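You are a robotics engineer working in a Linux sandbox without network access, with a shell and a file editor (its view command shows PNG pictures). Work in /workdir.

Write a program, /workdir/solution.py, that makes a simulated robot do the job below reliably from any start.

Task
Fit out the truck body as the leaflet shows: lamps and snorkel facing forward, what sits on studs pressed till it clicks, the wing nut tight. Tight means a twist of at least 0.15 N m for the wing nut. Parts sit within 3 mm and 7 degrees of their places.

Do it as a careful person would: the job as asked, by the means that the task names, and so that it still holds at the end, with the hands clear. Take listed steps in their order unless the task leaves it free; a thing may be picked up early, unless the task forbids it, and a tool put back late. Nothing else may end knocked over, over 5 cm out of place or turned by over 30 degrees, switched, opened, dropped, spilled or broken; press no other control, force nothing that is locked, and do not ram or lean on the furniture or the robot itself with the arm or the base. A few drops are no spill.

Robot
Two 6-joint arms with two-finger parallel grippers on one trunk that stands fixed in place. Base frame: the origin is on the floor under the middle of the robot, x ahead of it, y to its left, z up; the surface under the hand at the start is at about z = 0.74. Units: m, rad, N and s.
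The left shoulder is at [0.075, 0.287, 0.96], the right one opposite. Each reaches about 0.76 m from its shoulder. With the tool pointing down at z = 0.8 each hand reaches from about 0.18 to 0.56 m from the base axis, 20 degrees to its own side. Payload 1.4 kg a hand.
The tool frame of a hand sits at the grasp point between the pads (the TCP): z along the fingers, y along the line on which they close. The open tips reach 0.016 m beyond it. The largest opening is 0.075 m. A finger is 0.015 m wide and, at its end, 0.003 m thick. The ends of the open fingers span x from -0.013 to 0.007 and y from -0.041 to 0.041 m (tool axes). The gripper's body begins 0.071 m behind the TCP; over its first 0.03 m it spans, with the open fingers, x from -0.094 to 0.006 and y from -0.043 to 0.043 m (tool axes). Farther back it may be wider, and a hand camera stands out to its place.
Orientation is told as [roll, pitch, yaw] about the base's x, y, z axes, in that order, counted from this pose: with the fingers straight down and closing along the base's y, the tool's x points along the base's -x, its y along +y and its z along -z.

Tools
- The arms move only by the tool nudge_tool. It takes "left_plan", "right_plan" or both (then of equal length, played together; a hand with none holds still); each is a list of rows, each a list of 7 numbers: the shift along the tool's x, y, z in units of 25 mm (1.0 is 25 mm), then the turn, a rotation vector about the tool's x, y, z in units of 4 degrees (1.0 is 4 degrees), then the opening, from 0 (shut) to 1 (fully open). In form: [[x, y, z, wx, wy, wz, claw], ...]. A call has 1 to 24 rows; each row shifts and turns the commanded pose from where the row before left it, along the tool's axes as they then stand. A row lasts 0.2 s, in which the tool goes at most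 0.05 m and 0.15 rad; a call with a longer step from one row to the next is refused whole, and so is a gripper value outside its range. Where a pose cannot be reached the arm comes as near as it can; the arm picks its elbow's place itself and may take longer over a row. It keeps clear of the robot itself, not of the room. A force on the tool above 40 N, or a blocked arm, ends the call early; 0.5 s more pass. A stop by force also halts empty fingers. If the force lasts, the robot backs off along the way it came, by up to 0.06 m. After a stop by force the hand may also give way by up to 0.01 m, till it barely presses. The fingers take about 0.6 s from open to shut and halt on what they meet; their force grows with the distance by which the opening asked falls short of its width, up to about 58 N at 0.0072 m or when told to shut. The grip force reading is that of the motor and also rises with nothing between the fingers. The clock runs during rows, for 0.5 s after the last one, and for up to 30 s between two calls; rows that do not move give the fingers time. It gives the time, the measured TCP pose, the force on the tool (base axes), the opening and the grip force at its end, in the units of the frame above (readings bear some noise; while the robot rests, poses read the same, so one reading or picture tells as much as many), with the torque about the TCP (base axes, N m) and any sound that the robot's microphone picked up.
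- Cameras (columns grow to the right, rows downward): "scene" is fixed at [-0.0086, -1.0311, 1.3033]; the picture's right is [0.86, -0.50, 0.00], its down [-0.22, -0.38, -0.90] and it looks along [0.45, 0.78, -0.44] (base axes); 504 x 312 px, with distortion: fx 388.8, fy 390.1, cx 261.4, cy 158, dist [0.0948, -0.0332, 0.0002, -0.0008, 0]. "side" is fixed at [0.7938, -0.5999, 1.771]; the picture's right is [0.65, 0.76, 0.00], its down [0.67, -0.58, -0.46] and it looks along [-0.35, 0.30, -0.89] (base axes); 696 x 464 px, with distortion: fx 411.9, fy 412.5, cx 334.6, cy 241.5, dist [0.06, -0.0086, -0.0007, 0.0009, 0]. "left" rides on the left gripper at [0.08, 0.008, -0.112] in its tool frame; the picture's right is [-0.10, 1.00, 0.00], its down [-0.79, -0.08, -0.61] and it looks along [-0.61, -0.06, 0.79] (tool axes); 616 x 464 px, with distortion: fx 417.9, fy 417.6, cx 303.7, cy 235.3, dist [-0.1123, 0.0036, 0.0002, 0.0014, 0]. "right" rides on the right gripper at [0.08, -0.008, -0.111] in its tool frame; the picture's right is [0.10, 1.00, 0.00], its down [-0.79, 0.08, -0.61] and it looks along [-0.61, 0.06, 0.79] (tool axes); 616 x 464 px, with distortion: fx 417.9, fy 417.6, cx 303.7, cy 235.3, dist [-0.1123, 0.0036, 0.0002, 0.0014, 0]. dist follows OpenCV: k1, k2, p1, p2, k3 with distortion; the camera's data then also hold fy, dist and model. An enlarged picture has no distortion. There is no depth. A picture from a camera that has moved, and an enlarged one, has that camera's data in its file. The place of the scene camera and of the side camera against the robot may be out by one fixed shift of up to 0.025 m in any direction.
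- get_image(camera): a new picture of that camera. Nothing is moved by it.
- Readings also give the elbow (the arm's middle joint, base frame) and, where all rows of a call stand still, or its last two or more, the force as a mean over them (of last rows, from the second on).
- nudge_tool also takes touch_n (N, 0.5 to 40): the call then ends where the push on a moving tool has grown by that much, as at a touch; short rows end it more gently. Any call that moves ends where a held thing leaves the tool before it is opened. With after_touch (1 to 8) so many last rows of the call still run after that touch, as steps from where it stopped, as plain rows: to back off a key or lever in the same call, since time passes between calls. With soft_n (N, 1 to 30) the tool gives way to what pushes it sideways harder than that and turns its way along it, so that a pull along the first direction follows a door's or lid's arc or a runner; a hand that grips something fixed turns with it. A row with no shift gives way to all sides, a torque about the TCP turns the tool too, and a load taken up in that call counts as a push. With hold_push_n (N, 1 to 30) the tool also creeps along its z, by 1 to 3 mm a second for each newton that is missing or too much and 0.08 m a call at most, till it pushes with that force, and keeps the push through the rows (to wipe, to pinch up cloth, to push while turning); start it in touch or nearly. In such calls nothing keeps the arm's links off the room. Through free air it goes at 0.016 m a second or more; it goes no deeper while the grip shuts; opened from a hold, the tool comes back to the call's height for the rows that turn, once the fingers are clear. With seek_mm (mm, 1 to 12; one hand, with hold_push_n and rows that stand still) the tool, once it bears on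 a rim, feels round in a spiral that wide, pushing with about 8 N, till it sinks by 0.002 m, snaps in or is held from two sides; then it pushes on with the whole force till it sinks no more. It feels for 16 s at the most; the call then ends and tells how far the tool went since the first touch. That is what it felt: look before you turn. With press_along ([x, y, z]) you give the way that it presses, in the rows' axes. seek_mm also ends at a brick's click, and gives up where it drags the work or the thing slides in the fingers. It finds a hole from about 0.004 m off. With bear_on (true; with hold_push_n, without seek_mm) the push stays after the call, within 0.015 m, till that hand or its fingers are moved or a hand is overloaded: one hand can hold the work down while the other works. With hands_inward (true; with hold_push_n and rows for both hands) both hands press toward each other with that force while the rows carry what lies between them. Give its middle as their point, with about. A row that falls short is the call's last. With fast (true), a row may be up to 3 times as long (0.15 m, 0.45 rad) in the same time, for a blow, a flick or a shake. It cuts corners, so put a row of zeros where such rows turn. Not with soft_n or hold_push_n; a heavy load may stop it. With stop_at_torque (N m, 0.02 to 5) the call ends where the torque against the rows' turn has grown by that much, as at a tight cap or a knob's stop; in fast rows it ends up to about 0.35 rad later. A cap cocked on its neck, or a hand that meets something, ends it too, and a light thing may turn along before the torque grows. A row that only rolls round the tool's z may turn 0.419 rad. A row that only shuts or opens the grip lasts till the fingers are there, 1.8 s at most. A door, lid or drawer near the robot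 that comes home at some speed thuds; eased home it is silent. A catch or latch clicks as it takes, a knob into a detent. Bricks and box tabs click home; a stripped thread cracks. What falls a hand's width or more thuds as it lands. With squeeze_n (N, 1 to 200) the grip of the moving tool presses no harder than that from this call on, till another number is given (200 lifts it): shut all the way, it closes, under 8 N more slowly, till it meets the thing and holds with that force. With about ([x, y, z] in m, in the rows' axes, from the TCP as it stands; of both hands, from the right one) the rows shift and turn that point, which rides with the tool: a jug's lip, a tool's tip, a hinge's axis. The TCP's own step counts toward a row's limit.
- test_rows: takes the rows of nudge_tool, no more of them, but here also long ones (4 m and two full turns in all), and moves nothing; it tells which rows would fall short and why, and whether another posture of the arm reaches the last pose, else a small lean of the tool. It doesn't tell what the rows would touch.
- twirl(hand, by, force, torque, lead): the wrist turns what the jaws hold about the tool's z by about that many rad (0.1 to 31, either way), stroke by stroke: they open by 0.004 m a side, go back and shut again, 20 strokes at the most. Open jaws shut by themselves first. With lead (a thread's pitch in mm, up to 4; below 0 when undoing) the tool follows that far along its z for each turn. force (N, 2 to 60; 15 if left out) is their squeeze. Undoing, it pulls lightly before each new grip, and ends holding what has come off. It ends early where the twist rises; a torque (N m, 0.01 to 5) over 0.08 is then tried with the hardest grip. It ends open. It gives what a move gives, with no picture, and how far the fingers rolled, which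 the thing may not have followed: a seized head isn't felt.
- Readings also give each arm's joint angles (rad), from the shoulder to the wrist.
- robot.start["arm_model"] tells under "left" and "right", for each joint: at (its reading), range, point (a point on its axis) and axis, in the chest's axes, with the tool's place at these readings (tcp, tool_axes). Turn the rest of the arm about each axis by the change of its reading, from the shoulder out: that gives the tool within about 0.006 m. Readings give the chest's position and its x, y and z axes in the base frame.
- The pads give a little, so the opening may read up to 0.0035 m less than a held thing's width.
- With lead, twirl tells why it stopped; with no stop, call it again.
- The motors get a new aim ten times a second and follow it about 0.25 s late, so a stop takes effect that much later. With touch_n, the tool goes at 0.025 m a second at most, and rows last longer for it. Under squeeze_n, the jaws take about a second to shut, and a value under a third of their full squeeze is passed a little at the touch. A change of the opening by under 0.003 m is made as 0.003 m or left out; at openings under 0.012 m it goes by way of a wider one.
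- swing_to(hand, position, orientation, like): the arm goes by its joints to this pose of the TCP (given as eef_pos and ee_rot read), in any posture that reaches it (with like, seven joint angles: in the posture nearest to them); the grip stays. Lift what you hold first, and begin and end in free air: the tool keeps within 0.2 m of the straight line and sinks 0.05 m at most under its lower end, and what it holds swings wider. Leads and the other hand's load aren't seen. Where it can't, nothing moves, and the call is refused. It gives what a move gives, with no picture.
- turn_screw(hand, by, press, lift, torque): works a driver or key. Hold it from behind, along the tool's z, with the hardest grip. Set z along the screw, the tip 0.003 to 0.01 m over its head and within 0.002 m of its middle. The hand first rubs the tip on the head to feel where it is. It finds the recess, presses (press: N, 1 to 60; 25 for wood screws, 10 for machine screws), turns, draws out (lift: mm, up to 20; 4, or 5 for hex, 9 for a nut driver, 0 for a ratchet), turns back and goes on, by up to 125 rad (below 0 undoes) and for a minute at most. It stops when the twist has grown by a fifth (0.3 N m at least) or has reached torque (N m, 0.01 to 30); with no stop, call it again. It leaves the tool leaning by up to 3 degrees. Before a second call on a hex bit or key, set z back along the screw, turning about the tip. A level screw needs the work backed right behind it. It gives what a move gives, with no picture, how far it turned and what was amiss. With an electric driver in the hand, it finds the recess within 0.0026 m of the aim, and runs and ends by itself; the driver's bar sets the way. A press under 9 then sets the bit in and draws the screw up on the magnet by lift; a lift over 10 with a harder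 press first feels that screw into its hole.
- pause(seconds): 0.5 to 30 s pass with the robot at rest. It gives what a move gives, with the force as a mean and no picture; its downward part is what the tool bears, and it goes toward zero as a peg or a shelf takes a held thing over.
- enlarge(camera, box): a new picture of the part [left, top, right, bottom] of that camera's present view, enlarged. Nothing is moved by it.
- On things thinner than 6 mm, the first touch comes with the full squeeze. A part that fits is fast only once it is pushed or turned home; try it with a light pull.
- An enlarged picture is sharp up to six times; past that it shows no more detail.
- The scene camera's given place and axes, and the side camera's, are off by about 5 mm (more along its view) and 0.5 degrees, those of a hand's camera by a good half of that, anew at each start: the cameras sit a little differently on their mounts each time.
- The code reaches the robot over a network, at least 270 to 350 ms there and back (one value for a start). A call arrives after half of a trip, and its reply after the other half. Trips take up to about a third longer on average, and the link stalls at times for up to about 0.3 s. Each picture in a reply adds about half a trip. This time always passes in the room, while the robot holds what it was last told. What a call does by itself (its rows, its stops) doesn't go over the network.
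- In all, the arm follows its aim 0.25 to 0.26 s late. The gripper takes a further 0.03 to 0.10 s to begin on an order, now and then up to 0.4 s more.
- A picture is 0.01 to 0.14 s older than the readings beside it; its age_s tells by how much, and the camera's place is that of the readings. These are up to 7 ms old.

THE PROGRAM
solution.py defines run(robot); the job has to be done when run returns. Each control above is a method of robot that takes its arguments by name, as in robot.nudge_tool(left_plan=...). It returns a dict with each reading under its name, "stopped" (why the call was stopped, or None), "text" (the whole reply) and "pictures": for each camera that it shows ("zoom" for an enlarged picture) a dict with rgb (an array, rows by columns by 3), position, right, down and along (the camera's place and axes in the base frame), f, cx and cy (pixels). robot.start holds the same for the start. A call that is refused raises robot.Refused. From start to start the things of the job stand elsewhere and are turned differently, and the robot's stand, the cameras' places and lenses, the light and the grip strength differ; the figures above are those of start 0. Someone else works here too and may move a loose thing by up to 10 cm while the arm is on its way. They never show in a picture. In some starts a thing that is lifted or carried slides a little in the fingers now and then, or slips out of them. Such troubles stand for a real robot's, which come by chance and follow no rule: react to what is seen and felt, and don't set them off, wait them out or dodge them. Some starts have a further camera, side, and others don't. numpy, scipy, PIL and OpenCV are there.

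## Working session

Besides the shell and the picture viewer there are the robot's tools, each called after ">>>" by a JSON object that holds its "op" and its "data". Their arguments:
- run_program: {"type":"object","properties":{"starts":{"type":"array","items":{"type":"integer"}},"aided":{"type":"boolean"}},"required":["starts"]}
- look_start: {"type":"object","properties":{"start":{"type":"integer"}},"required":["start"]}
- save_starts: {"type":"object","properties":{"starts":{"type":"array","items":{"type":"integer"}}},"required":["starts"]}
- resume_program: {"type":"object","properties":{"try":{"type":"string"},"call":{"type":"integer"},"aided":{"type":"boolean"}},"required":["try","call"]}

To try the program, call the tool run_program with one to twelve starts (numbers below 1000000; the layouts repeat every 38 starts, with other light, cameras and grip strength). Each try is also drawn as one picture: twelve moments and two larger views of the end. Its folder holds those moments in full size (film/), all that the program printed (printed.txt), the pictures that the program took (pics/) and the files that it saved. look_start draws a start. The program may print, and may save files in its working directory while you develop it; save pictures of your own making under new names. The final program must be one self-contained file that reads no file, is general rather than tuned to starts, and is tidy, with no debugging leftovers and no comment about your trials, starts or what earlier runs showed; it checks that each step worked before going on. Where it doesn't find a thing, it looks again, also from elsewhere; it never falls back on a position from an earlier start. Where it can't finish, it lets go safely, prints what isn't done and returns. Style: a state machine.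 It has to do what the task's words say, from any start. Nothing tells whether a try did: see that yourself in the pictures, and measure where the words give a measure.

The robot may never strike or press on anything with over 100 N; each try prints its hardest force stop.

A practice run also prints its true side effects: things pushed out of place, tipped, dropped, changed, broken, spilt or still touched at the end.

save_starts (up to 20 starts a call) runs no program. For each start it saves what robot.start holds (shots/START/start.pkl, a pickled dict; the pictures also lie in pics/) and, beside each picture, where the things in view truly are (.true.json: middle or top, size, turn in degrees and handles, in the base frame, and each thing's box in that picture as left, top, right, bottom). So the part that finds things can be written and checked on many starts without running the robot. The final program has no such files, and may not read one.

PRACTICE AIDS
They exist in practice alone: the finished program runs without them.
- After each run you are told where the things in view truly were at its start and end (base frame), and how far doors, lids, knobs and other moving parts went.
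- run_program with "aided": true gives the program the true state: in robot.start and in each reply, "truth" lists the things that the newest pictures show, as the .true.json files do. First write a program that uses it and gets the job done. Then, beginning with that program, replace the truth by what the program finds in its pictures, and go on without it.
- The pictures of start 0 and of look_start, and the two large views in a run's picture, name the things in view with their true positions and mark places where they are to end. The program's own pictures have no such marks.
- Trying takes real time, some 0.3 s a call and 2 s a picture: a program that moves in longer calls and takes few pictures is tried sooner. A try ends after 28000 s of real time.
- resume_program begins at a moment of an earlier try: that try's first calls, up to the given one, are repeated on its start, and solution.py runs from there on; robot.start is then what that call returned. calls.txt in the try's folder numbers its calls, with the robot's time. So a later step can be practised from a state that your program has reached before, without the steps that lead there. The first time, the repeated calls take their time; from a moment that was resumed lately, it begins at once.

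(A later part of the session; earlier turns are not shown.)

```bash
cd /workdir && cat src/c_vision.py
```

```text
# ---------------------------------------------------------------- seeing

# paint: its colour when the table is mid grey, and how widely its lightness and its hue vary
PAINTS = {
    'table': ((140, 140, 140), 0.30, 0.030), 'tan': ((195, 165, 104), 0.40, 0.045), 'black': ((24, 24, 24), 0.42, 0.050),
    'glass': ((34, 40, 42), 0.50, 0.060), 'slate': ((58, 58, 60), 0.40, 0.035), 'bumper': ((76, 76, 78), 0.35, 0.035),
    'grey': ((85, 85, 85), 0.40, 0.035), 'steel': ((160, 160, 158), 0.60, 0.080), 'iron': ((60, 60, 60), 0.70, 0.060),
    'grille': ((45, 45, 45), 0.80, 0.060), 'white': ((205, 203, 195), 0.25, 0.035), 'hub': ((90, 90, 88), 0.90, 0.040),
    'yellow': ((220, 195, 70), 0.25, 0.100), 'orange': ((205, 100, 40), 0.40, 0.090), 'hole': ((60, 35, 18), 0.60, 0.200),
    'green': ((78, 92, 48), 0.45, 0.060), 'red': ((160, 36, 26), 0.50, 0.130), 'blue': ((24, 55, 135), 0.50, 0.110),
    'teal': ((36, 100, 92), 0.50, 0.110), 'brass': ((150, 112, 34), 0.55, 0.100), 'wood': ((135, 105, 62), 0.45, 0.060),
    'finger': ((42, 42, 41), 0.50, 0.040),
}
PAINT_INDEX = {name: k for k, name in enumerate(PAINTS)}


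def tone(rgb):
    """Log lightness and two hue coordinates."""
    total = rgb[..., 0] + rgb[..., 1] + rgb[..., 2] + 45
    return np.stack([np.log(total), (rgb[..., 0] - rgb[..., 1]) / total, (rgb[..., 1] - rgb[..., 2]) / total], -1)


PAINT_TONES = tone(np.array([paint[0] for paint in PAINTS.values()], np.float32))
PAINT_SPREADS = np.array([(light, hue, hue) for _, light, hue in PAINTS.values()], np.float32)


def likeness(tones, paint):
    """How well tones go with a paint, 0 to 1."""
    miss = (tones - PAINT_TONES[paint]) / PAINT_SPREADS[paint]
    return (1 + (miss[..., 0] ** 2 + miss[..., 1] ** 2 + miss[..., 2] ** 2) / 6) ** -3


def camera_pose(picture):
    u, _, v = np.linalg.svd(np.c_[picture['right'], picture['down'], picture['along']])
    return pose(u @ v, picture['position'])


class View:
    """A picture without distortion or colour cast."""

    def __init__(self, picture, gain=None):
        self.focus = np.array([picture['f'], picture.get('fy', picture['f'])], float)
        self.centre = np.array([picture['cx'], picture['cy']], float) - 0.5
        rgb = np.asarray(picture['rgb'], np.float32)
        self.size = np.array(rgb.shape[1::-1])
        self.picture = picture  # dev
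        if 'dist' in picture:
            matrix = np.array([[self.focus[0], 0, self.centre[0]], [0, self.focus[1], self.centre[1]], [0, 0, 1]])
            maps = cv2.initUndistortRectifyMap(matrix, np.array(picture['dist'], float), None, matrix, tuple(self.size), cv2.CV_32FC1)
            rgb = cv2.remap(rgb, *maps, cv2.INTER_CUBIC, borderMode=cv2.BORDER_REPLICATE).clip(0, 255)
        self.gain = self.balance(rgb) if gain is None else gain
        self.rgb = rgb * self.gain.astype(np.float32)
        self.soft = cv2.GaussianBlur(self.rgb, (0, 0), 0.7)
        self.tones, self.likes, self.taken = tone(self.soft), {}, (0, None)

    @staticmethod
    def balance(rgb):
        pixels = rgb[::4, ::4].reshape(-1, 3)
        tones = tone(pixels)
        grey = (np.abs(tones[:, 1:]).max(1) < 0.05) & (pixels[:, 1] > 85) & (pixels[:, 1] < 215)
        return 140 / np.median(pixels[grey], axis=0) if grey.mean() > 0.03 else np.ones(3)

    def pixels(self, points):
        return points[..., :2] / np.maximum(points[..., 2:], 1e-3) * self.focus + self.centre

    def rays(self, pixels):
        flat = (pixels - self.centre) / self.focus
        return unit(np.concatenate([flat, np.ones_like(flat[..., :1])], -1))

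    def holds(self, pixels, border=3):
        return ((pixels >= border) & (pixels <= self.size - 1 - border)).all(-1)

    def like(self, paint):
        if paint not in self.likes:
            self.likes[paint] = likeness(self.tones, paint)
        return self.likes[paint]

    def sharpness(self):
        """How sharply a light, colourless part of the picture changes in each of six directions, 0 to 1."""
        light = cv2.GaussianBlur(np.log(self.rgb + 15), (0, 0), 1.0)
        light -= cv2.GaussianBlur(light, (0, 0), 4)
        dx, dy = cv2.Sobel(light, cv2.CV_32F, 1, 0) / 8, cv2.Sobel(light, cv2.CV_32F, 0, 1) / 8
        xx, xy, yy = (dx * dx).mean(-1), (dx * dy).mean(-1), (dy * dy).mean(-1)
        pale = (self.tones[..., 0] > PAINT_TONES[0, 0] - 0.75) & (np.abs(self.tones[..., 1:]).max(-1) < 0.06)
        strength = cv2.erode(pale.astype(np.float32), np.ones((5, 5))) * (xx + yy) / (xx + yy + 0.025 ** 2)
        return [strength * (0.5 + ((xx - yy) / 2 * np.cos(a) + xy * np.sin(a)) / (xx + yy + 1e-9)).astype(np.float32) ** 2
                for a in np.arange(6) * np.pi / 3]

    def sharp(self, way, width):
        key = way, round(np.log(width) * 3)
        if key not in self.likes:
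            self.likes[key] = cv2.GaussianBlur(self.sharpness[way], (0, 0), 0.7 * width) * (1 + 0.12 * width)
        return self.likes[key]

    def colours(self, pixels):
        grid = pixels.reshape(len(pixels), -1, 2).astype(np.float32)
        return cv2.remap(self.soft, grid, None, cv2.INTER_LINEAR, borderMode=cv2.BORDER_REPLICATE).reshape(*pixels.shape[:-1], 3)


def cast(scene, rays):
    """First hits of camera rays in a list of (shape, pose in the camera): distance, which shape, piece, paint, normal."""
    count = len(rays)
    depth, which, piece = np.full(count, np.inf), np.full(count, -1), np.full(count, -1)
    paint, normal = np.zeros(count, int), np.zeros((count, 3))
    for k, (shape, place) in enumerate(scene):
        middle = carry(place, shape.middle)
        along = rays @ middle
        near = np.flatnonzero((middle @ middle - along ** 2 < shape.radius ** 2) & (along > -shape.radius))
        if len(near):
            far, part, face = shape.cast(-place[:3, 3] @ place[:3, :3], rays[near] @ place[:3, :3])
            hit = far < depth[near]
            near = near[hit]
            depth[near], which[near], piece[near], normal[near] = far[hit], k, part[hit], face[hit] @ place[:3, :3].T
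            paint[near] = np.array([PAINT_INDEX[name] for name in shape.paints])[part[hit]]
    return depth, which, piece, paint, normal


def pixel_slopes(view, place, points, normals):
    seen = carry(place, points)
    scaled = normals * view.focus / seen[:, 2:]
    push = np.c_[scaled, -(scaled * seen[:, :2]).sum(1) / seen[:, 2]] @ place[:3, :3]
    return np.c_[push, np.cross(points, push)]


class Outline:
    """Points along the edges of one shape of a scene that the camera should see, with the paints to both sides."""

    def __init__(self, view, scene, index, most=400):
        shape, place = scene[index]
        eye = -place[:3, 3] @ place[:3, :3]
        ends = shape.corners[shape.ends]
        facing = (shape.sides * (eye - ends[:, :1])).sum(2) > 0
        edges = np.flatnonzero((facing[:, 0] != facing[:, 1]) | (facing.all(1) & shape.crease))
        seen = carry(place, ends[edges])
        lengths = norm(seen[:, 1] - seen[:, 0], axis=1) * view.focus[0] / np.maximum(seen[..., 2].mean(1), 0.05)
        total = np.r_[0, np.cumsum(lengths)]
        spots = np.arange(1, total[-1], max(2.0, total[-1] / 20000))
        row = np.searchsorted(total, spots) - 1
        share = (spots - total[row]) / lengths[row]
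        points = seen[row, 0] + share[:, None] * (seen[row, 1] - seen[row, 0])
        keep = np.flatnonzero((points[:, 2] > 0.02) & view.holds(view.pixels(points), 5))
        self.spacing = 2.0 * max(1, len(keep) // (2 * most))
        keep = keep[::int(self.spacing / 2)]
        row, share, points = row[keep], share[keep], points[keep]
        edge, pixels = edges[row], view.pixels(points)
        along = view.pixels(points + 1e-4 * unit(seen[row, 1] - seen[row, 0])) - pixels
        normals = unit(np.c_[along[:, 1], -along[:, 0]])
        outward = view.pixels(points + 1e-4 * shape.sides[edge].sum(1) @ place[:3, :3].T) - pixels
        normals *= np.where((normals * outward).sum(1) < 0, -1, 1)[:, None]
        rays = view.rays(np.vstack([pixels - 0.3 * normals, pixels + 1.5 * normals]))
        depth, which, piece, paint, face = (np.reshape(value, (2, len(keep)) + value.shape[1:]) for value in cast(scene, rays))
        distance = norm(points, axis=1)
        own = (which[0] == index) & (piece[0] == shape.piece[edge]) & (depth[0] > distance - 0.012)
        flush = (paint[0] == paint[1]) & ((face[0] * face[1]).sum(1) > 0.9) & (np.abs(depth[1] - distance) < 0.003)
        hidden = (depth[1] < distance - 0.004) & ((which[1] != index) | (paint[1] != paint[0]) & (depth[1] < distance - 0.012))
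        keep = np.flatnonzero(own & ~flush & ~hidden)
        self.edge, self.share, self.pixels, self.normals = edge[keep], share[keep], pixels[keep], normals[keep]
        self.points = carry(inv(place), points[keep])
        self.inner, self.outer = paint[0, keep], paint[1, keep]
        self.piece, self.open = shape.piece[self.edge], which[1, keep] < 0
        spread = np.hypot(PAINT_SPREADS[self.inner], PAINT_SPREADS[self.outer])
        self.contrast = np.clip(norm((PAINT_TONES[self.inner] - PAINT_TONES[self.outer]) / spread, axis=1) / 1.5, 0.25, 1)

    def __len__(self):
        return len(self.edge)

    def slopes(self, view, place):
        """Pixels along the normals, and their change with a small step of the shape in its own axes."""
        moved = ((view.pixels(carry(place, self.points)) - self.pixels) * self.normals).sum(1)
        return moved, pixel_slopes(view, place, self.points, self.normals)

    def evidence(self, near, inside, outside, which=slice(None)):
        """How much the colours right at a spot and a little to both sides speak for each point's edge."""
        inner, outer = self.inner[which, None], self.outer[which, None]
        jump = norm(near[1] - near[0], axis=-1) / (12 + 0.035 * (near[0] + near[1]).sum(-1))
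        inside, outside = tone(inside), tone(outside)
        right = (likeness(inside, inner) + 0.02) * (likeness(outside, outer) + 0.12)
        wrong = (likeness(outside, inner) + 0.02) * (likeness(inside, outer) + 0.12)
        return jump ** 2 / (jump ** 2 + 0.12) * np.sqrt(right) * np.minimum(1, 2 * right / (right + wrong)), jump

    def candidates(self, view, reach, count=3):
        """The likeliest edges along each normal: their offsets in pixels and their weights."""
        steps = np.arange(-reach - 3, reach + 4)
        spots = self.pixels[:, None] + steps[:, None] * self.normals[:, None]
        along = np.c_[-self.normals[:, 1], self.normals[:, 0]][:, None]
        colours = (view.colours(spots) + view.colours(spots + along) + view.colours(spots - along)) / 3
        width = len(steps)
        score, _ = self.evidence((colours[:, 2:-4], colours[:, 4:-2]), colours[:, 1:-5], colours[:, 5:-1])
        rise = norm(colours[:, 2:] - colours[:, :-2], axis=-1)
        before, at, after = (rise[:, k:width - 6 + k] for k in (1, 2, 3))
        score = score * (at >= before) * (at > after) * view.holds(spots[:, 3:-3])
        best = np.argsort(-score, axis=1)[:, :count]
        exact = steps[3:-3] + 0.5 * (after - before) / np.maximum(2 * at - before - after, 1e-3)
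        return np.take_along_axis(exact.clip(-reach - 1, reach + 1), best, 1), np.take_along_axis(score, best, 1)

    def contrasts(self, view, places, width, most=120):
        """For many poses at once: how far the paints lie on their proper sides of the outline, -1 to 1."""
        picked = np.flatnonzero(self.inner != self.outer)
        picked = picked[::max(1, len(picked) // most)]
        points = np.einsum('nij,mj->mni', places[:, :3, :3], self.points[picked]) + places[:, :3, 3]
        pixels = view.pixels(points).astype(np.float32)
        total = np.zeros(len(places))
        alike = (self.inner[picked] == PAINT_INDEX['steel']) & (self.contrast[picked] < 0.4)
        ways = np.round(np.arctan2(self.normals[picked, 1], self.normals[picked, 0]) * 6 / np.pi).astype(int) % 6
        for way in set(ways[alike]):
            rows = np.flatnonzero(alike & (ways == way))
            total += self.contrast[picked[rows]] @ cv2.remap(view.sharp(way, width), pixels[rows], None, cv2.INTER_NEAREST)
        for inner, outer in set(zip(self.inner[picked[~alike]], self.outer[picked[~alike]])):
            rows = np.flatnonzero((self.inner[picked] == inner) & (self.outer[picked] == outer))
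            for side in SIDES:
                spots = pixels[rows] - (side * width * self.normals[picked[rows], None]).astype(np.float32)
                own, other = (cv2.remap(view.like(paint), spots, None, cv2.INTER_NEAREST, borderMode=cv2.BORDER_REPLICATE)
                              for paint in (inner, outer))
                total += side * self.contrast[picked[rows]] @ (own / (own + other + 0.05))
        return total / max(self.contrast[picked].sum(), 1)


def poses_of(steps):
    matrices = np.tile(np.eye(4), (len(steps), 1, 1))
    matrices[:, :3, :3], matrices[:, :3, 3] = Rotation.from_rotvec(steps[:, 3:]).as_matrix(), steps[:, :3]
    return matrices


def root(covariance):
    values, vectors = np.linalg.eigh(covariance)
    return vectors * np.sqrt(values.clip(0))


def search(view, scene, index, spread, effort=1.0):
    """The pose within a given spread (a covariance in the shape's axes) at which its paints show best, and its score."""
    shape, place = scene[index]
    outline = Outline(view, scene, index, 150)
    if len(outline) < 8:
        return place, 0.0
    slopes = outline.slopes(view, place)[1]
    pull, stiffness, basis = slopes.T @ slopes / len(outline), inv(spread), root(spread)
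    ranges = np.sqrt(np.linalg.eigvalsh(basis.T @ pull @ basis).clip(0))
    width = np.clip(min(ranges.max(), 0.15 * shape.radius * view.focus[0] / max(carry(place, shape.middle)[2], 0.1)), 2.0, 8.0 / effort)
    random = np.random.default_rng(0)
    steps = 1.3 * random.normal(size=(int(np.clip(6 * np.maximum(1, 3 * ranges / width).prod(), 100, 8000 * effort)), 6)) @ basis.T
    steps[0] = 0
    while True:
        scores = outline.contrasts(view, place @ poses_of(steps), width)
        order = np.argsort(0.003 * (steps @ stiffness * steps).sum(1) - scores)[:12]
        if width < 1.8 / effort:
            return place @ pose_of(steps[order[0]]), scores[order[0]]
        jitter = random.normal(size=(12, 20, 6)) @ root(inv(stiffness + 4 * pull / width ** 2)).T
        jitter[:, 0] = 0
        steps, width = (steps[order, None] + jitter).reshape(-1, 6), width * 0.8


class Match:
    """The pose of one shape of a scene that fits the edges in a view, starting from a guess."""

    def __init__(self, view, scene, index, spread, guess=None, reaches=(7, 4, 3)):
        shape, expected = scene[index]
        self.place = expected if guess is None else guess
        self.quality, self.length, self.surprise = 0.0, 0.0, 0.0
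        stiffness, scene = inv(spread), list(scene)
        scale = view.focus[0] / max(carry(self.place, shape.middle)[2], 0.1)
        noise = np.hypot(0.4, 0.15 * MM * scale)
        for reach in reaches:
            scene[index] = (shape, self.place)
            self.outline = outline = Outline(view, scene, index)
            if len(outline) < 8:
                self.quality = self.length = 0.0
                return
            reach = int(reach * max(1, noise / 0.7))
            offsets, weights = outline.candidates(view, reach)
            shared = max(1.0, 4 * MM * scale / outline.spacing)
            for sigma in np.geomspace(max(reach / 2.5, 1.5 * noise), 1.5 * noise, 5):
                moved, slopes = outline.slopes(view, self.place)
                misses = offsets - moved[:, None]
                likes = weights * np.exp(-0.5 * (misses / sigma) ** 2)
                shares = likes / (likes.sum(1, keepdims=True) + 0.08)
                self.trust = shares.sum(1) * outline.contrast / (noise ** 2 * shared)
                self.misses = (shares * misses).sum(1) / (shares.sum(1) + 1e-9)
                swell = self.trust @ slopes / (self.trust.sum() + 1 / (0.6 * noise) ** 2)  # all edges may seem to lie outward
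                self.information = slopes.T * self.trust @ slopes - np.outer(swell, self.trust @ slopes)
                self.pull = slopes.T @ (self.trust * self.misses) - swell * (self.trust @ self.misses)
                back = step_of(inv(self.place) @ expected)
                step = np.linalg.solve(self.information + stiffness, self.pull + stiffness @ back)
                self.place = self.place @ pose_of(step)
                self.pull, self.misses = self.pull - self.information @ step, self.misses - slopes @ step
            self.quality = shares.sum(1) @ outline.contrast / outline.contrast.sum()
            self.length = outline.contrast.sum() * outline.spacing / scale
            self.surprise = back @ stiffness @ back


PITCH = 0.05


def ridges(view):
    """Points on the faint bright lines that are printed on the table, and the directions across them."""
    light = cv2.GaussianBlur(view.tones[..., 0], (0, 0), 1.0)
    dx, dy, dxx, dxy, dyy = (cv2.Sobel(light, cv2.CV_32F, a, b) / scale for a, b, scale in ((1, 0, 8), (0, 1, 8), (2, 0, 4), (1, 1, 4), (0, 2, 4)))
    plain = (np.abs(view.tones[..., 1:]).max(-1) < 0.045) & (np.abs(light - PAINT_TONES[0, 0]) < 0.5) & (np.hypot(dx, dy) < 0.03)
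    plain = cv2.erode(plain.astype(np.uint8), np.ones((7, 7), np.uint8), borderValue=0) > 0
    if plain.sum() < 2000:
        return np.zeros((0, 2)), np.zeros((0, 2))
    split = np.hypot((dxx - dyy) / 2, dxy)
    bend = split - (dxx + dyy) / 2
    rows, columns = np.nonzero(plain & (bend > 6 * np.median(np.abs(dxx[plain]))) & (split > 0.35 * bend))
    angle = 0.5 * np.arctan2(-2 * dxy[rows, columns], (dyy - dxx)[rows, columns])
    across = np.c_[np.cos(angle), np.sin(angle)]
    offsets = across * ((across[:, 0] * dx[rows, columns] + across[:, 1] * dy[rows, columns]) / bend[rows, columns])[:, None]
    keep = np.flatnonzero(np.abs(offsets).max(1) < 0.55)
    keep = keep[::max(1, len(keep) // 1200)]
    return (np.c_[columns, rows] + offsets)[keep], across[keep]


def on_plane(place, rays):
    """Where camera rays meet the ground plane of a pose (or of each of many), in the axes of that pose."""
    turned, eye = rays @ place[..., :3, :3], -place[..., None, :3, 3] @ place[..., :3, :3]
    return eye - turned * eye[..., 2:] / np.minimum(turned[..., 2:], -0.02)


class GridMatch:
    """The pose of the table's printed grid in a view."""

    def __init__(self, view, expected, spread, hidden_by=()):
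        self.place, self.quality, self.length = expected, 0.0, 0.0
        pixels, across = ridges(view)
        rays = view.rays(pixels)
        keep = (norm(carry(expected, on_plane(expected, rays)), axis=1) < 0.75) & (cast(hidden_by, rays)[1] < 0)
        pixels, across, rays = pixels[keep], across[keep], rays[keep]
        if len(pixels) < 60:
            return
        ways = unit(on_plane(expected, view.rays(pixels + across[:, ::-1] * (1, -1))) - on_plane(expected, rays))
        if spread[5, 5] > 0.1:
            self.place = expected = expected @ pose(rot_z(np.angle(((ways[:, 0] + 1j * ways[:, 1]) ** 4).sum()) / 4))
            ways = unit(on_plane(expected, view.rays(pixels + across[:, ::-1] * (1, -1))) - on_plane(expected, rays))
        axes = (np.abs(ways[:, 0]) > np.abs(ways[:, 1])).astype(int)
        straight = np.abs(ways).max(1) > 0.94
        pixels, rays, axes = pixels[straight], rays[straight], axes[straight]
        if len(pixels) < 60:
            return
        self.place = self.lock(rays, axes, spread)
        stiffness, rows = inv(spread), np.arange(len(rays))
        for sigma in (4, 3, 2, 1.5, 1, 0.7, 0.7, 0.7):
            points = on_plane(self.place, rays)
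            points[rows, axes] = np.round(points[rows, axes] / PITCH) * PITCH
            seen = carry(self.place, points)
            along = view.pixels(seen + 1e-4 * self.place[:3, :3].T[1 - axes]) - view.pixels(seen)
            normals = unit(along[:, ::-1] * (1, -1))
            misses = ((pixels - view.pixels(seen)) * normals).sum(1)
            slopes = pixel_slopes(view, self.place, points, normals)
            shares = np.exp(-0.5 * (misses / sigma) ** 2)
            trust = shares / (0.4 ** 2 * max(6, shares.sum() / 60))
            self.information, self.pull = slopes.T * trust @ slopes, slopes.T @ (trust * misses)
            back = step_of(inv(self.place) @ expected)
            step = np.linalg.solve(self.information + stiffness, self.pull + stiffness @ back)
            self.place, self.pull = self.place @ pose_of(step), self.pull - self.information @ step
        self.quality, self.length, self.surprise = shares.mean(), shares.sum(), back @ stiffness @ back

    def lock(self, rays, axes, spread):
        """Tries poses till the points fall in step with the lines; of the equal shifts it takes the likeliest."""
        some = np.arange(0, len(rays), max(1, len(rays) // 200))
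        eye = shift(inv(self.place)[:3, 3] * (1, 1, 0))
        local = adjoint(inv(eye)) @ spread @ adjoint(inv(eye)).T
        scales = np.minimum(np.sqrt(np.diag(local)), (0, 0, 0.02, 0.05, 0.05, 0.05))
        random, best = np.random.default_rng(0), np.zeros(6)
        for count, share in ((500, 1.2), (150, 0.5), (100, 0.2)):
            steps = best + np.vstack([np.zeros(6), share * scales * random.normal(size=(count, 6))])
            places = self.place @ eye @ poses_of(steps) @ inv(eye)
            waves = np.exp(2j * np.pi / PITCH * on_plane(places, rays[some])[:, np.arange(len(some)), axes[some]])
            sums = np.stack([waves[:, axes[some] == axis].sum(1) for axis in (0, 1)], 1)
            k = np.abs(sums).sum(1).argmax()
            best = steps[k]
        options = [places[k] @ shift((*(np.angle(sums[k]) / (2 * np.pi) + cells) * PITCH, 0)) for cells in itertools.product((-1, 0, 1), repeat=2)]
        steps = np.array([step_of(inv(self.place) @ option) for option in options])
        return options[(np.linalg.solve(spread, steps.T).T * steps).sum(1).argmin()]
```

```bash
cd /workdir && cat src/f_world.py src/g_motion.py
```

```text
# ---------------------------------------------------------------- what is where: one Kalman filter over arms, cameras and things

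PALM = Shape(palm())
FINGERS = [Shape([(corners * (1, side, 1), paint, edges) for corners, paint, edges in finger()]) for side in SIDES]


def spread_of(position, angle):
    """A covariance from standard deviations in mm and degrees."""
    return np.diag(np.r_[np.broadcast_to(position, 3) * MM, np.broadcast_to(angle, 3) * DEG] ** 2)


def spread_about(place, point, position, angle):
    """The same for turns about a point and along the world's axes, told in the axes of a pose."""
    change = adjoint(inv(place) @ shift(point))
    return change @ spread_of(position, angle) @ change.T


class Frame:
    """An uncertain pose that rides on a parent: an arm, another frame, or the world (None)."""

    def __init__(self, world, parent, local, spread):
        self.parent, self.local, self.slots = parent, local, world.claim(self, spread)

    def correct(self, step):
        self.local = self.local @ pose_of(step)

    @property
    def pose(self):
        return self.local if self.parent is None else self.parent.pose @ self.local

    def slopes(self, size):
        slopes = np.zeros((6, size)) if self.parent is None else adjoint(inv(self.local)) @ self.parent.slopes(size)
        slopes[:, self.slots] += np.eye(6)
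        return slopes


class Thing(Frame):
    def __init__(self, world, name, local, spread):
        super().__init__(world, None, local, spread)
        self.name, self.kind, self.solid = name, KINDS[name], KINDS[name].solid
        self.home, self.done = local, False
        world.things.append(self)

    @property
    def middle(self):
        return carry(self.pose, self.solid.middle)

    def rides_on(self, frame):
        return self is frame or self.parent is frame or (isinstance(self.parent, Thing) and self.parent.rides_on(frame))


class Camera(Frame):
    def __init__(self, world, name, picture, arm):
        self.name, self.gain, self.lens = name, None, {key: picture[key] for key in ('f', 'cx', 'cy')}
        self.size = np.array(np.shape(picture['rgb'])[1::-1])
        self.given = camera_pose(picture) if arm is None else inv(arm.read) @ camera_pose(picture)
        super().__init__(world, arm, self.given, spread_of(16, 0.6) if arm is None else spread_of(2.5, 0.3))

    def view(self, picture):
        view = View(picture, self.gain)
        view.camera, self.gain = self, view.gain
        view.offset = inv(self.given if self.parent is None else self.parent.read @ self.given) @ camera_pose(picture)
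        return view

    def pixels(self, points):
        return points[..., :2] / np.maximum(points[..., 2:], 1e-3) * self.lens['f'] + (self.lens['cx'], self.lens['cy'])


class Arm:
    """An arm's readings, and how its tool truly lies off them: by joint offsets, play, a tilt, a shift and a wandering rest."""
    DOUBTS = np.r_[0.012, 0.012, 0.02, 0.03, 0.03, 0.03, [0.0015] * 6, [0.004] * 3, [0.018] * 3, [0.0013] * 3, [0.004] * 3]

    def __init__(self, world, hand, reply):
        self.hand, self.errors, self.slots = hand, np.zeros(len(self.DOUBTS)), world.claim(self, np.diag(self.DOUBTS ** 2))
        self.q, self.play = backward(hand, read_pose(reply, hand))[0], np.zeros(6)
        self.aim, self.ways, self.opening, self.held, self.adrift = self.q, np.zeros(6), OPEN, None, True
        self.note(reply)

    def note(self, reply):
        """Takes in the readings and tells how far the joints went."""
        self.read, self.width = read_pose(reply, self.hand), reply[self.hand + '_width']
        self.force = np.array(reply.get(self.hand + '_mean force', reply[self.hand + '_ft_force']))
        self.moment = np.array(reply[self.hand + '_moment'])
        before, self.q = self.q, backward(self.hand, self.read)[0]
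        self.play = (self.play + (self.q - before) / 0.002).clip(-1, 1)
        return norm(self.q - before)

    def correct(self, step):
        self.errors = self.errors + step

    def effects(self, q):
        """The tool's pose as read, and the shift and turn (world axes) that each error gives it."""
        points, axes, tool = chain(self.hand, q)
        joints = np.concatenate([np.cross(axes, tool[..., None, :3, 3] - points), axes], -1)
        plain = np.broadcast_to(np.eye(6), joints.shape)
        return tool, np.concatenate([joints, joints * self.play[:, None], plain, plain], -2)

    def tool(self, q):
        tool, effects = self.effects(q)
        return displaced(tool, self.errors @ effects)

    def posture(self, tool):
        """The readings at which the tool truly has this pose, and their distance from the joints' limits."""
        q, margin = backward(self.hand, tool)
        for _ in range(3):
            q, margin = backward(self.hand, displaced(tool, -self.errors @ self.effects(q)[1]))
        return q, margin

    @property
    def pose(self):
        return self.tool(self.q)

    def slopes(self, size):
        slopes = np.zeros((6, size))
        slopes[:, self.slots] = adjoint(pose(self.pose[:3, :3].T)) @ self.effects(self.q)[1].T
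        return slopes

    def balls(self):
        return np.vstack([placed(self.pose, hand_balls(self.width)), link_balls(self.hand, self.q)])


def displaced(tools, steps):
    spins = Rotation.from_rotvec(steps[..., 3:].reshape(-1, 3)).as_matrix().reshape(steps.shape[:-1] + (3, 3))
    return poses(spins @ tools[..., :3, :3], tools[..., :3, 3] + steps[..., :3])


class World:
    def __init__(self, start):
        self.spread, self.owners, self.things = np.zeros((0, 0)), [], []
        self.arms = {hand: Arm(self, hand, start) for hand in HANDS}
        self.cameras = {name: Camera(self, name, picture, self.arms.get(name)) for name, picture in start['pictures'].items()}
        self.grid = None

    def claim(self, owner, spread):
        first = len(self.spread)
        self.spread = block_diag(self.spread, spread)
        self.owners.append(owner)
        return slice(first, len(self.spread))

    def note(self, reply):
        for arm in self.arms.values():
            kept, rest = np.exp(-arm.note(reply) / 0.6), slice(arm.slots.stop - 6, arm.slots.stop)
            arm.errors[-6:] *= kept
            self.spread[rest] *= kept
            self.spread[:, rest] *= kept
            self.spread[rest, rest] += (1 - kept ** 2) * np.diag(arm.DOUBTS[-6:] ** 2)

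    def doubt(self, frame, spread):
        self.spread[frame.slots, frame.slots] += spread

    def put(self, frame, parent, local, spread):
        """Forgets what was known of a frame and places it anew."""
        frame.parent, frame.local = parent, local
        self.spread[frame.slots], self.spread[:, frame.slots] = 0, 0
        self.doubt(frame, spread)

    def between(self, base, frame):
        """The pose of a frame in another, and its slopes with all that is uncertain."""
        size = len(self.spread)
        if base is None:
            return frame.pose, frame.slopes(size)
        place = inv(base.pose) @ frame.pose
        return place, frame.slopes(size) - adjoint(inv(place)) @ base.slopes(size)

    def spread_between(self, base, frame):
        slopes = self.between(base, frame)[1]
        return slopes @ self.spread @ slopes.T

    def hand_over(self, frame, parent):
        """Lets a frame ride on another parent from now on."""
        frame.local, slopes = self.between(parent, frame)
        frame.parent = parent
        self.spread[frame.slots] = slopes @ self.spread
        self.spread[:, frame.slots] = self.spread @ slopes.T

    def fuse(self, base, frame, measured, information, pull=np.zeros(6)):
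        """Takes in a measurement of a frame's pose in another."""
        total = np.zeros(len(self.spread))
        for _ in range(3):
            place, slopes = self.between(base, frame)
            shared = self.spread @ slopes.T
            gain = shared @ inv(np.eye(6) + information @ slopes @ shared)
            step = gain @ (information @ (slopes @ total - step_of(inv(measured) @ place)) + pull) - total
            total += step
            for owner in self.owners:
                owner.correct(step[owner.slots])
        self.spread -= gain @ information @ shared.T
        self.spread = (self.spread + self.spread.T) / 2

    def obstacles(self, *left_out):
        solids = [(thing.solid, thing.pose) for thing in self.things if not any(thing.rides_on(frame) for frame in left_out)]
        return solids + [(KINDS['stand'].solid, np.eye(4))]

    def named(self, name):
        return [thing for thing in self.things if thing.name == name]

    # -------- pictures

    def scene(self, eye):
        """The things, then each hand's palm and two fingers, as a camera at this pose has them."""
        scene = [(thing.solid, thing.pose) for thing in self.things]
        for arm in self.arms.values():
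            tool = arm.pose
            scene += [(PALM, tool)] + [(shape, tool @ shift(side * Y * arm.width / 2)) for shape, side in zip(FINGERS, SIDES)]
        return [(shape, inv(eye) @ place) for shape, place in scene]

    def accept(self, view, frame, match, floor, offset=np.eye(4)):
        """Fuses a match in a view, allowing for the faults of the model."""
        soften, change = inv(np.eye(6) + match.information @ floor), adjoint(inv(offset))
        self.fuse(view.camera, frame, view.offset @ match.place @ inv(offset),
                  change.T @ soften @ match.information @ change, change.T @ soften @ match.pull)

    def see_grid(self, view):
        eye, floor = view.camera.pose @ view.offset, spread_of(0.2, 0.03)
        if self.grid is None:
            match = GridMatch(view, inv(eye) @ shift((0.45, 0, TABLE_Z)), spread_of((300, 300, 15), (4, 4, 30)), self.scene(eye))
            if match.quality < 0.5 or match.length < 100:
                return False
            found = eye @ match.place
            self.grid = Frame(self, None, pose(rot_z(vector_of(found[:3, :3])[2]), (*found[:2, 3], TABLE_Z)), spread_of((100, 100, 0), (0, 0, 20)))
        else:
            spread = self.spread_between(view.camera, self.grid) + spread_of(0.5, 0.1)
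            match = GridMatch(view, inv(eye) @ self.grid.pose, spread, self.scene(eye))
            log('   grid', view.camera.name, match.quality, match.length, getattr(match, 'surprise', 0))  # dev
            if match.quality < 0.5 or match.length < 80 or match.surprise > 35:
                return False
            if max(spread[0, 0], spread[1, 1]) > (0.2 * PITCH) ** 2:  # one line may be taken for the next
                floor = spread_of((500, 500, 0.2), 0.03)
        self.accept(view, self.grid, match, floor)
        return True

    def see_fingers(self, view):
        """Sets a hand's camera right against the fingers that it shows."""
        arm = view.camera.parent
        for k, side in enumerate(SIDES):
            scene, offset = self.scene(view.camera.pose @ view.offset), shift(side * Y * arm.width / 2)
            index, change = len(self.things) + 3 * HANDS.index(arm.hand) + 1 + k, adjoint(inv(offset))
            spread = change @ self.spread_between(view.camera, arm) @ change.T + spread_of(0.3, 0.2)
            match = Match(view, scene, index, spread, search(view, scene, index, spread)[0])
            log('   finger', arm.hand, match.quality, match.length, match.surprise)  # dev
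            if match.quality > 0.4 and match.surprise < 30:
                self.accept(view, arm, match, spread_of(0.4, 0.3), offset)

    def see(self, view, thing, least=0.45):
        """Looks for a thing where it should be: True if it is there, False if not, None if it is out of sight."""
        scene, index = self.scene(view.camera.pose @ view.offset), self.things.index(thing)
        outline = Outline(view, scene, index, 150)
        if len(outline) < 12:
            return None
        floor = spread_about(np.eye(4), thing.solid.middle, 0.15, np.hypot(0.05, 0.15 * MM / thing.solid.radius / DEG))
        spread = self.spread_between(view.camera, thing) + floor
        slopes = outline.slopes(view, scene[index][1])[1]
        wide = np.einsum('ni,ij,nj->n', slopes, spread, slopes).mean() > 2.5 ** 2
        match = Match(view, scene, index, spread, search(view, scene, index, spread)[0] if wide else None)
        log('   see', view.camera.name, thing.name, 'wide' * int(wide), match.quality, match.length / MM, match.surprise, step_of(inv(scene[index][1]) @ match.place) * UNITS)  # dev
        if match.length < min(1.2 * thing.solid.radius, 0.1):
            return None
        if match.quality < least or match.surprise > 30:
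            return False
        self.accept(view, thing, match, floor)
        return True


# ---------------------------------------------------------------- moving the soft arms

FRICTION = np.array([0.007, 0.023, 0.015, 0.014, 0.014, 0.013])  # how far each joint trails its aim
LEVERS = np.array([0.45, 0.45, 0.4, 0.24, 0.17, 0.08])           # about how far it is from the fingertips
SUBSETS = np.array(list(itertools.product((0, 1), repeat=6)))


class Trouble(Exception):
    """A step did not go as planned."""


def yardstick(tool, points, upright=1.0, tilt=0.012):
    """Rows that turn a small step of the tool into the lengths by which it misses at some points."""
    rotation, rows = tool[:3, :3], []
    for point in points:
        rows.append(np.diag([1, 1, upright]) @ np.c_[rotation, -skew(point - tool[:3, 3]) @ rotation] / np.sqrt(len(points)))
    return np.vstack(rows + [np.c_[np.zeros((3, 3)), tilt * rotation]])


class Driver:
    """Carries out motions, keeping the world up to date."""

    def __init__(self, robot, world):
        self.robot, self.world, self.reply = robot, world, robot.start

    def call(self, control, **arguments):
        try:
            self.reply = getattr(self.robot, control)(**arguments)
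        except self.robot.Refused as refusal:
            raise Trouble(f'{control} was refused: {refusal}')
        self.world.note(self.reply)
        trace(self, control, arguments)  # dev
        return self.reply

    def picture(self, camera, around=None, radius=0.0):
        """A view from a camera, enlarged about a point if one is given; None if that point is not in its picture."""
        if around is None:
            return camera.view(self.robot.get_image(camera=camera.name)['pictures'][camera.name])
        point = carry(inv(camera.pose), around)
        centre = camera.pixels(point)
        if point[2] < 0.03 or (centre < 0).any() or (centre > camera.size).any():
            return None
        half = camera.size / 2 * np.clip(2 * radius * camera.lens['f'] / point[2] / camera.size[1], 1 / 6, 1)
        centre = centre.clip(half, camera.size - half)
        box = [float(value) for value in (*(centre - half), *(centre + half))]
        return camera.view(self.robot.enlarge(camera=camera.name, box=box)['pictures']['zoom'])

    def anchor(self, arm):
        """Gives the arm a known aim again. Only in free air."""
        if arm.adrift:
            angles = Rotation.from_matrix(arm.read[:3, :3] @ DOWN).as_euler('xyz')
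            arm.aim, arm.ways, arm.adrift = arm.q, np.zeros(6), False
            self.call('swing_to', hand=arm.hand, position=arm.read[:3, 3].tolist(), orientation=angles.tolist())

    def play(self, arm, aims, **options):
        """Sends the joints' aims as rows, one for every 0.2 s. False if the arm was stopped on the way."""
        rows = []
        for aim in aims:
            whole = step_of(inv(forward(arm.hand, arm.aim)) @ forward(arm.hand, aim))
            between = forward(arm.hand, np.linspace(arm.aim, aim, 2 + int(max(norm(whole[:3]) / 0.04, norm(whole[3:]) / 0.12))))
            rows += [np.r_[step_of(inv(a) @ b) / np.repeat((0.025, 4 * DEG), 3), arm.opening / OPEN] for a, b in zip(between, between[1:])]
            arm.aim = aim
        for first in range(0, len(rows), 24):
            if self.call('nudge_tool', **{arm.hand + '_plan': np.array(rows[first:first + 24]).tolist()}, **options)['stopped']:
                arm.aim, arm.ways, arm.adrift = arm.q, np.zeros(6), True
                return False
        return True

    def grip(self, arm, opening):
        rows = 1 + int(abs(opening - arm.width) / 0.025)
        arm.opening = min(opening, OPEN)
        self.play(arm, [arm.aim] * (rows + 1))

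    def follow(self, arm, postures, pace=0.025, push=np.zeros(6)):
        """Goes through postures, halting at each, with the aims far enough ahead to overcome the friction."""
        aims, at, ways = [], arm.q, arm.ways
        for q in postures:
            moving = np.abs(q - at) > 0.002
            ways = np.where(moving, np.sign(q - at), ways)
            count = 2 + int(1.3 * np.abs((q - at) * np.maximum(LEVERS, 0.2)).max() / pace)
            eased = (1 - np.cos(np.pi * np.r_[np.arange(1, count + 1) / count, 1])) / 2
            aims += [at + share * (q - at) + ways * FRICTION + push for share in eased]
            at = q
        arm.ways = ways
        if not self.play(arm, aims):
            raise Trouble(f'the {arm.hand} arm was stopped')

    def glide(self, arm, *tools, pace=0.012, push=np.zeros(6)):
        """Takes the tool along straight lines through some poses."""
        aims, at, q, ways = [], arm.pose, arm.q, arm.ways
        for tool in tools:
            step = np.r_[tool[:3, 3] - at[:3, 3], vector_of(tool[:3, :3] @ at[:3, :3].T)]
            count = 2 + int(1.3 * max(norm(step[:3]), 0.2 * norm(step[3:])) / pace)
            eased = (1 - np.cos(np.pi * np.r_[np.arange(1, count + 1) / count, 1])) / 2
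            postures, margins = arm.posture(displaced(at, eased[:, None] * step))
            if margins[-1] < -0.03:
                raise Trouble(f'the {arm.hand} arm cannot reach that far')
            for posture in postures:
                ways = np.where(np.abs(posture - q) > 0.0003, np.sign(posture - q), ways)
                aims.append(posture + ways * FRICTION + push)
                q = posture
            at = tool
        arm.ways = ways
        if not self.play(arm, aims):
            raise Trouble(f'the {arm.hand} arm was stopped')

    def trim(self, arm, goal, rows, rows_count=2):
        """One small step toward a tool pose, by only those joints that are worth moving. False if none is."""
        wanted = rows @ step_of(inv(arm.pose) @ goal)
        slopes = rows @ jacobian(arm.hand, arm.q)
        sizes, used = norm(slopes, axis=0), slopes * SUBSETS[:, None]
        normal = np.swapaxes(used, 1, 2) @ used + np.diag((0.07 * sizes) ** 2 + 1e-9)
        steps = np.linalg.solve(normal, (wanted @ used)[..., None])[..., 0]
        scatter = SUBSETS * np.where(np.sign(steps) == arm.ways, 0.0006, 0.0015) + 0.07 * np.abs(steps)
        step = steps[(((steps @ slopes.T - wanted) ** 2).sum(1) + ((scatter * sizes) ** 2).sum(1)).argmin()]
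        if not step.any():
            return False
        ways, lags = np.sign(step), arm.aim - arm.q
        fresh = 0.85 * ways * FRICTION + 0.4 * (lags - arm.ways * FRICTION).clip(-0.01, 0.01) * (arm.ways != 0)
        start = arm.q + np.where((ways == arm.ways) | (ways == 0), lags, fresh)
        arm.ways = np.where(ways == 0, arm.ways, ways)
        if not self.play(arm, [start + share * step for share in np.r_[np.arange(1, rows_count + 1) / rows_count, 1]]):
            raise Trouble(f'the {arm.hand} arm was stopped')
        return True

    def settle(self, arm, goal, points, within, upright=1.0, tilt=0.012, tries=8):
        """Trims till some points of the tool are near enough to where they belong, and tells how near they are."""
        for attempt in range(tries + 1):
            rows = yardstick(arm.pose, points, upright, tilt)
            miss = norm(rows @ step_of(inv(arm.pose) @ goal))
            if miss < within or attempt == tries or not self.trim(arm, goal, rows):
                log('  settled', attempt, miss / MM)  # dev
                return miss

    def offsets(self, arm, force, point, torque=np.zeros(3)):
        """How far the joints' aims must lead for the tool to put a force and a torque on something at a point."""
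        tool = arm.pose
        wrench = np.r_[force @ tool[:3, :3], (torque + np.cross(point - tool[:3, 3], force)) @ tool[:3, :3]]
        return jacobian(arm.hand, arm.q).T @ wrench / STIFFNESS

    # -------- ways through free air

    def load(self, arm):
        """Balls in the tool's axes for what the hand carries."""
        carried = [placed(inv(arm.pose) @ thing.pose, thing.solid.balls) for thing in self.world.things if thing.rides_on(arm)]
        return np.vstack(carried + [np.zeros((0, 4))])

    def room(self, arm, postures, balls, obstacles, others=True):
        """The clearance of the tool's balls and of the arm's links in each of a stack of postures."""
        body, links = placed(arm.tool(postures), balls), link_balls(arm.hand, postures)
        least = np.minimum(clearance(body, obstacles), clearance(links, obstacles[:-1]))
        for other in self.world.arms.values():
            if others and other is not arm:
                mine, theirs = np.concatenate([body[:, ::5], links], 1), other.balls()[::-2]
                apart = cdist(mine[..., :3].reshape(-1, 3), theirs[:, :3]) - theirs[:, 3]
                least = np.minimum(least, (apart.min(1).reshape(mine.shape[:2]) - mine[..., 3]).min(1) - 0.03)
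        return least

    def route(self, arm, goal):
        """Postures that lead to a goal posture through free air, the hand's load kept level if it is loose; or None."""
        balls, obstacles = np.vstack([hand_balls(max(arm.width, arm.opening)), self.load(arm)]), self.world.obstacles(arm)
        ends = np.array([arm.q, goal])
        tight = self.room(arm, ends, balls, obstacles)
        random = np.random.default_rng(0)
        tools = np.repeat(arm.tool(ends), 40, 0)
        inward = (SHOULDERS[arm.hand] - tools[:, :3, 3]) * (1, 1, 0)
        tools[:, :3, 3] += random.uniform(0.02, 0.22, (80, 1)) * Z + random.uniform(-0.15, 0.5, (80, 1)) * inward + random.normal(0, 0.02, (80, 3))
        lifted = backward(arm.hand, tools)[0]
        mixed = ends[0] + random.uniform(0, 1, (60, 1)) * (ends[1] - ends[0]) + random.normal((0, -0.35, -0.1, 0, 0, 0), 0.3, (60, 6))
        nodes = np.vstack([lifted, mixed]).clip(LOWEST + 0.06, HIGHEST - 0.06)
        nodes = np.vstack([ends, nodes[self.room(arm, nodes, balls, obstacles) > 0.03]])
        lengths = cdist(nodes * LEVERS, nodes * LEVERS) + 0.06
        up = arm.pose[2, :3] if any(thing.parent is arm.held for thing in self.world.things if arm.held) else None
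        checked = set()
        for _ in range(250):
            before = dijkstra(lengths, indices=0, return_predecessors=True)[1]
            if before[1] < 0:
                return None
            way = [1]
            while way[0]:
                way.insert(0, before[way[0]])
            fresh = [pair for pair in zip(way, way[1:]) if pair not in checked]
            if not fresh:
                return nodes[way[1:]]
            a, b = fresh[0]
            line = np.linspace(nodes[a], nodes[b], 3 + int(lengths[a, b] / 0.012))
            needed = np.minimum((0.7 * tight.clip(None, 0.04) - 0.001 + 0.25 * cdist(line * LEVERS, ends * LEVERS)).min(1), 0.022)
            tipped = up is not None and (arm.tool(line)[:, 2, :3] @ up).min() < np.cos(9 * DEG)
            if tipped or (self.room(arm, line, balls, obstacles) < needed).any():
                lengths[a, b] = lengths[b, a] = 0
            checked.add((a, b))
        return None

    def parking(self, arm):
        return np.array([np.sign(SHOULDERS[arm.hand][1]) * 0.9, -0.2, 1.6, 1.2, np.pi / 2, 0])

    def travel(self, arm, goal):
        """Takes an arm to a posture, with the other one out of its way."""
        other = next(one for one in self.world.arms.values() if one is not arm)
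        alone = self.room(arm, goal[None], PALM_BALLS, [(KINDS['stand'].solid, shift(-Z))])[0] > 0.035
        way = self.route(arm, goal) if alone else None
        if way is None and norm(other.q - self.parking(other)) > 0.2:
            self.anchor(other)
            aside = self.route(other, self.parking(other))
            if aside is not None:
                self.follow(other, aside)
            way = self.route(arm, goal)
        if way is None:
            raise Trouble(f'no free way for the {arm.hand} arm')
        self.anchor(arm)
        self.follow(arm, way, 0.03 if arm.held is None else 0.022)
```

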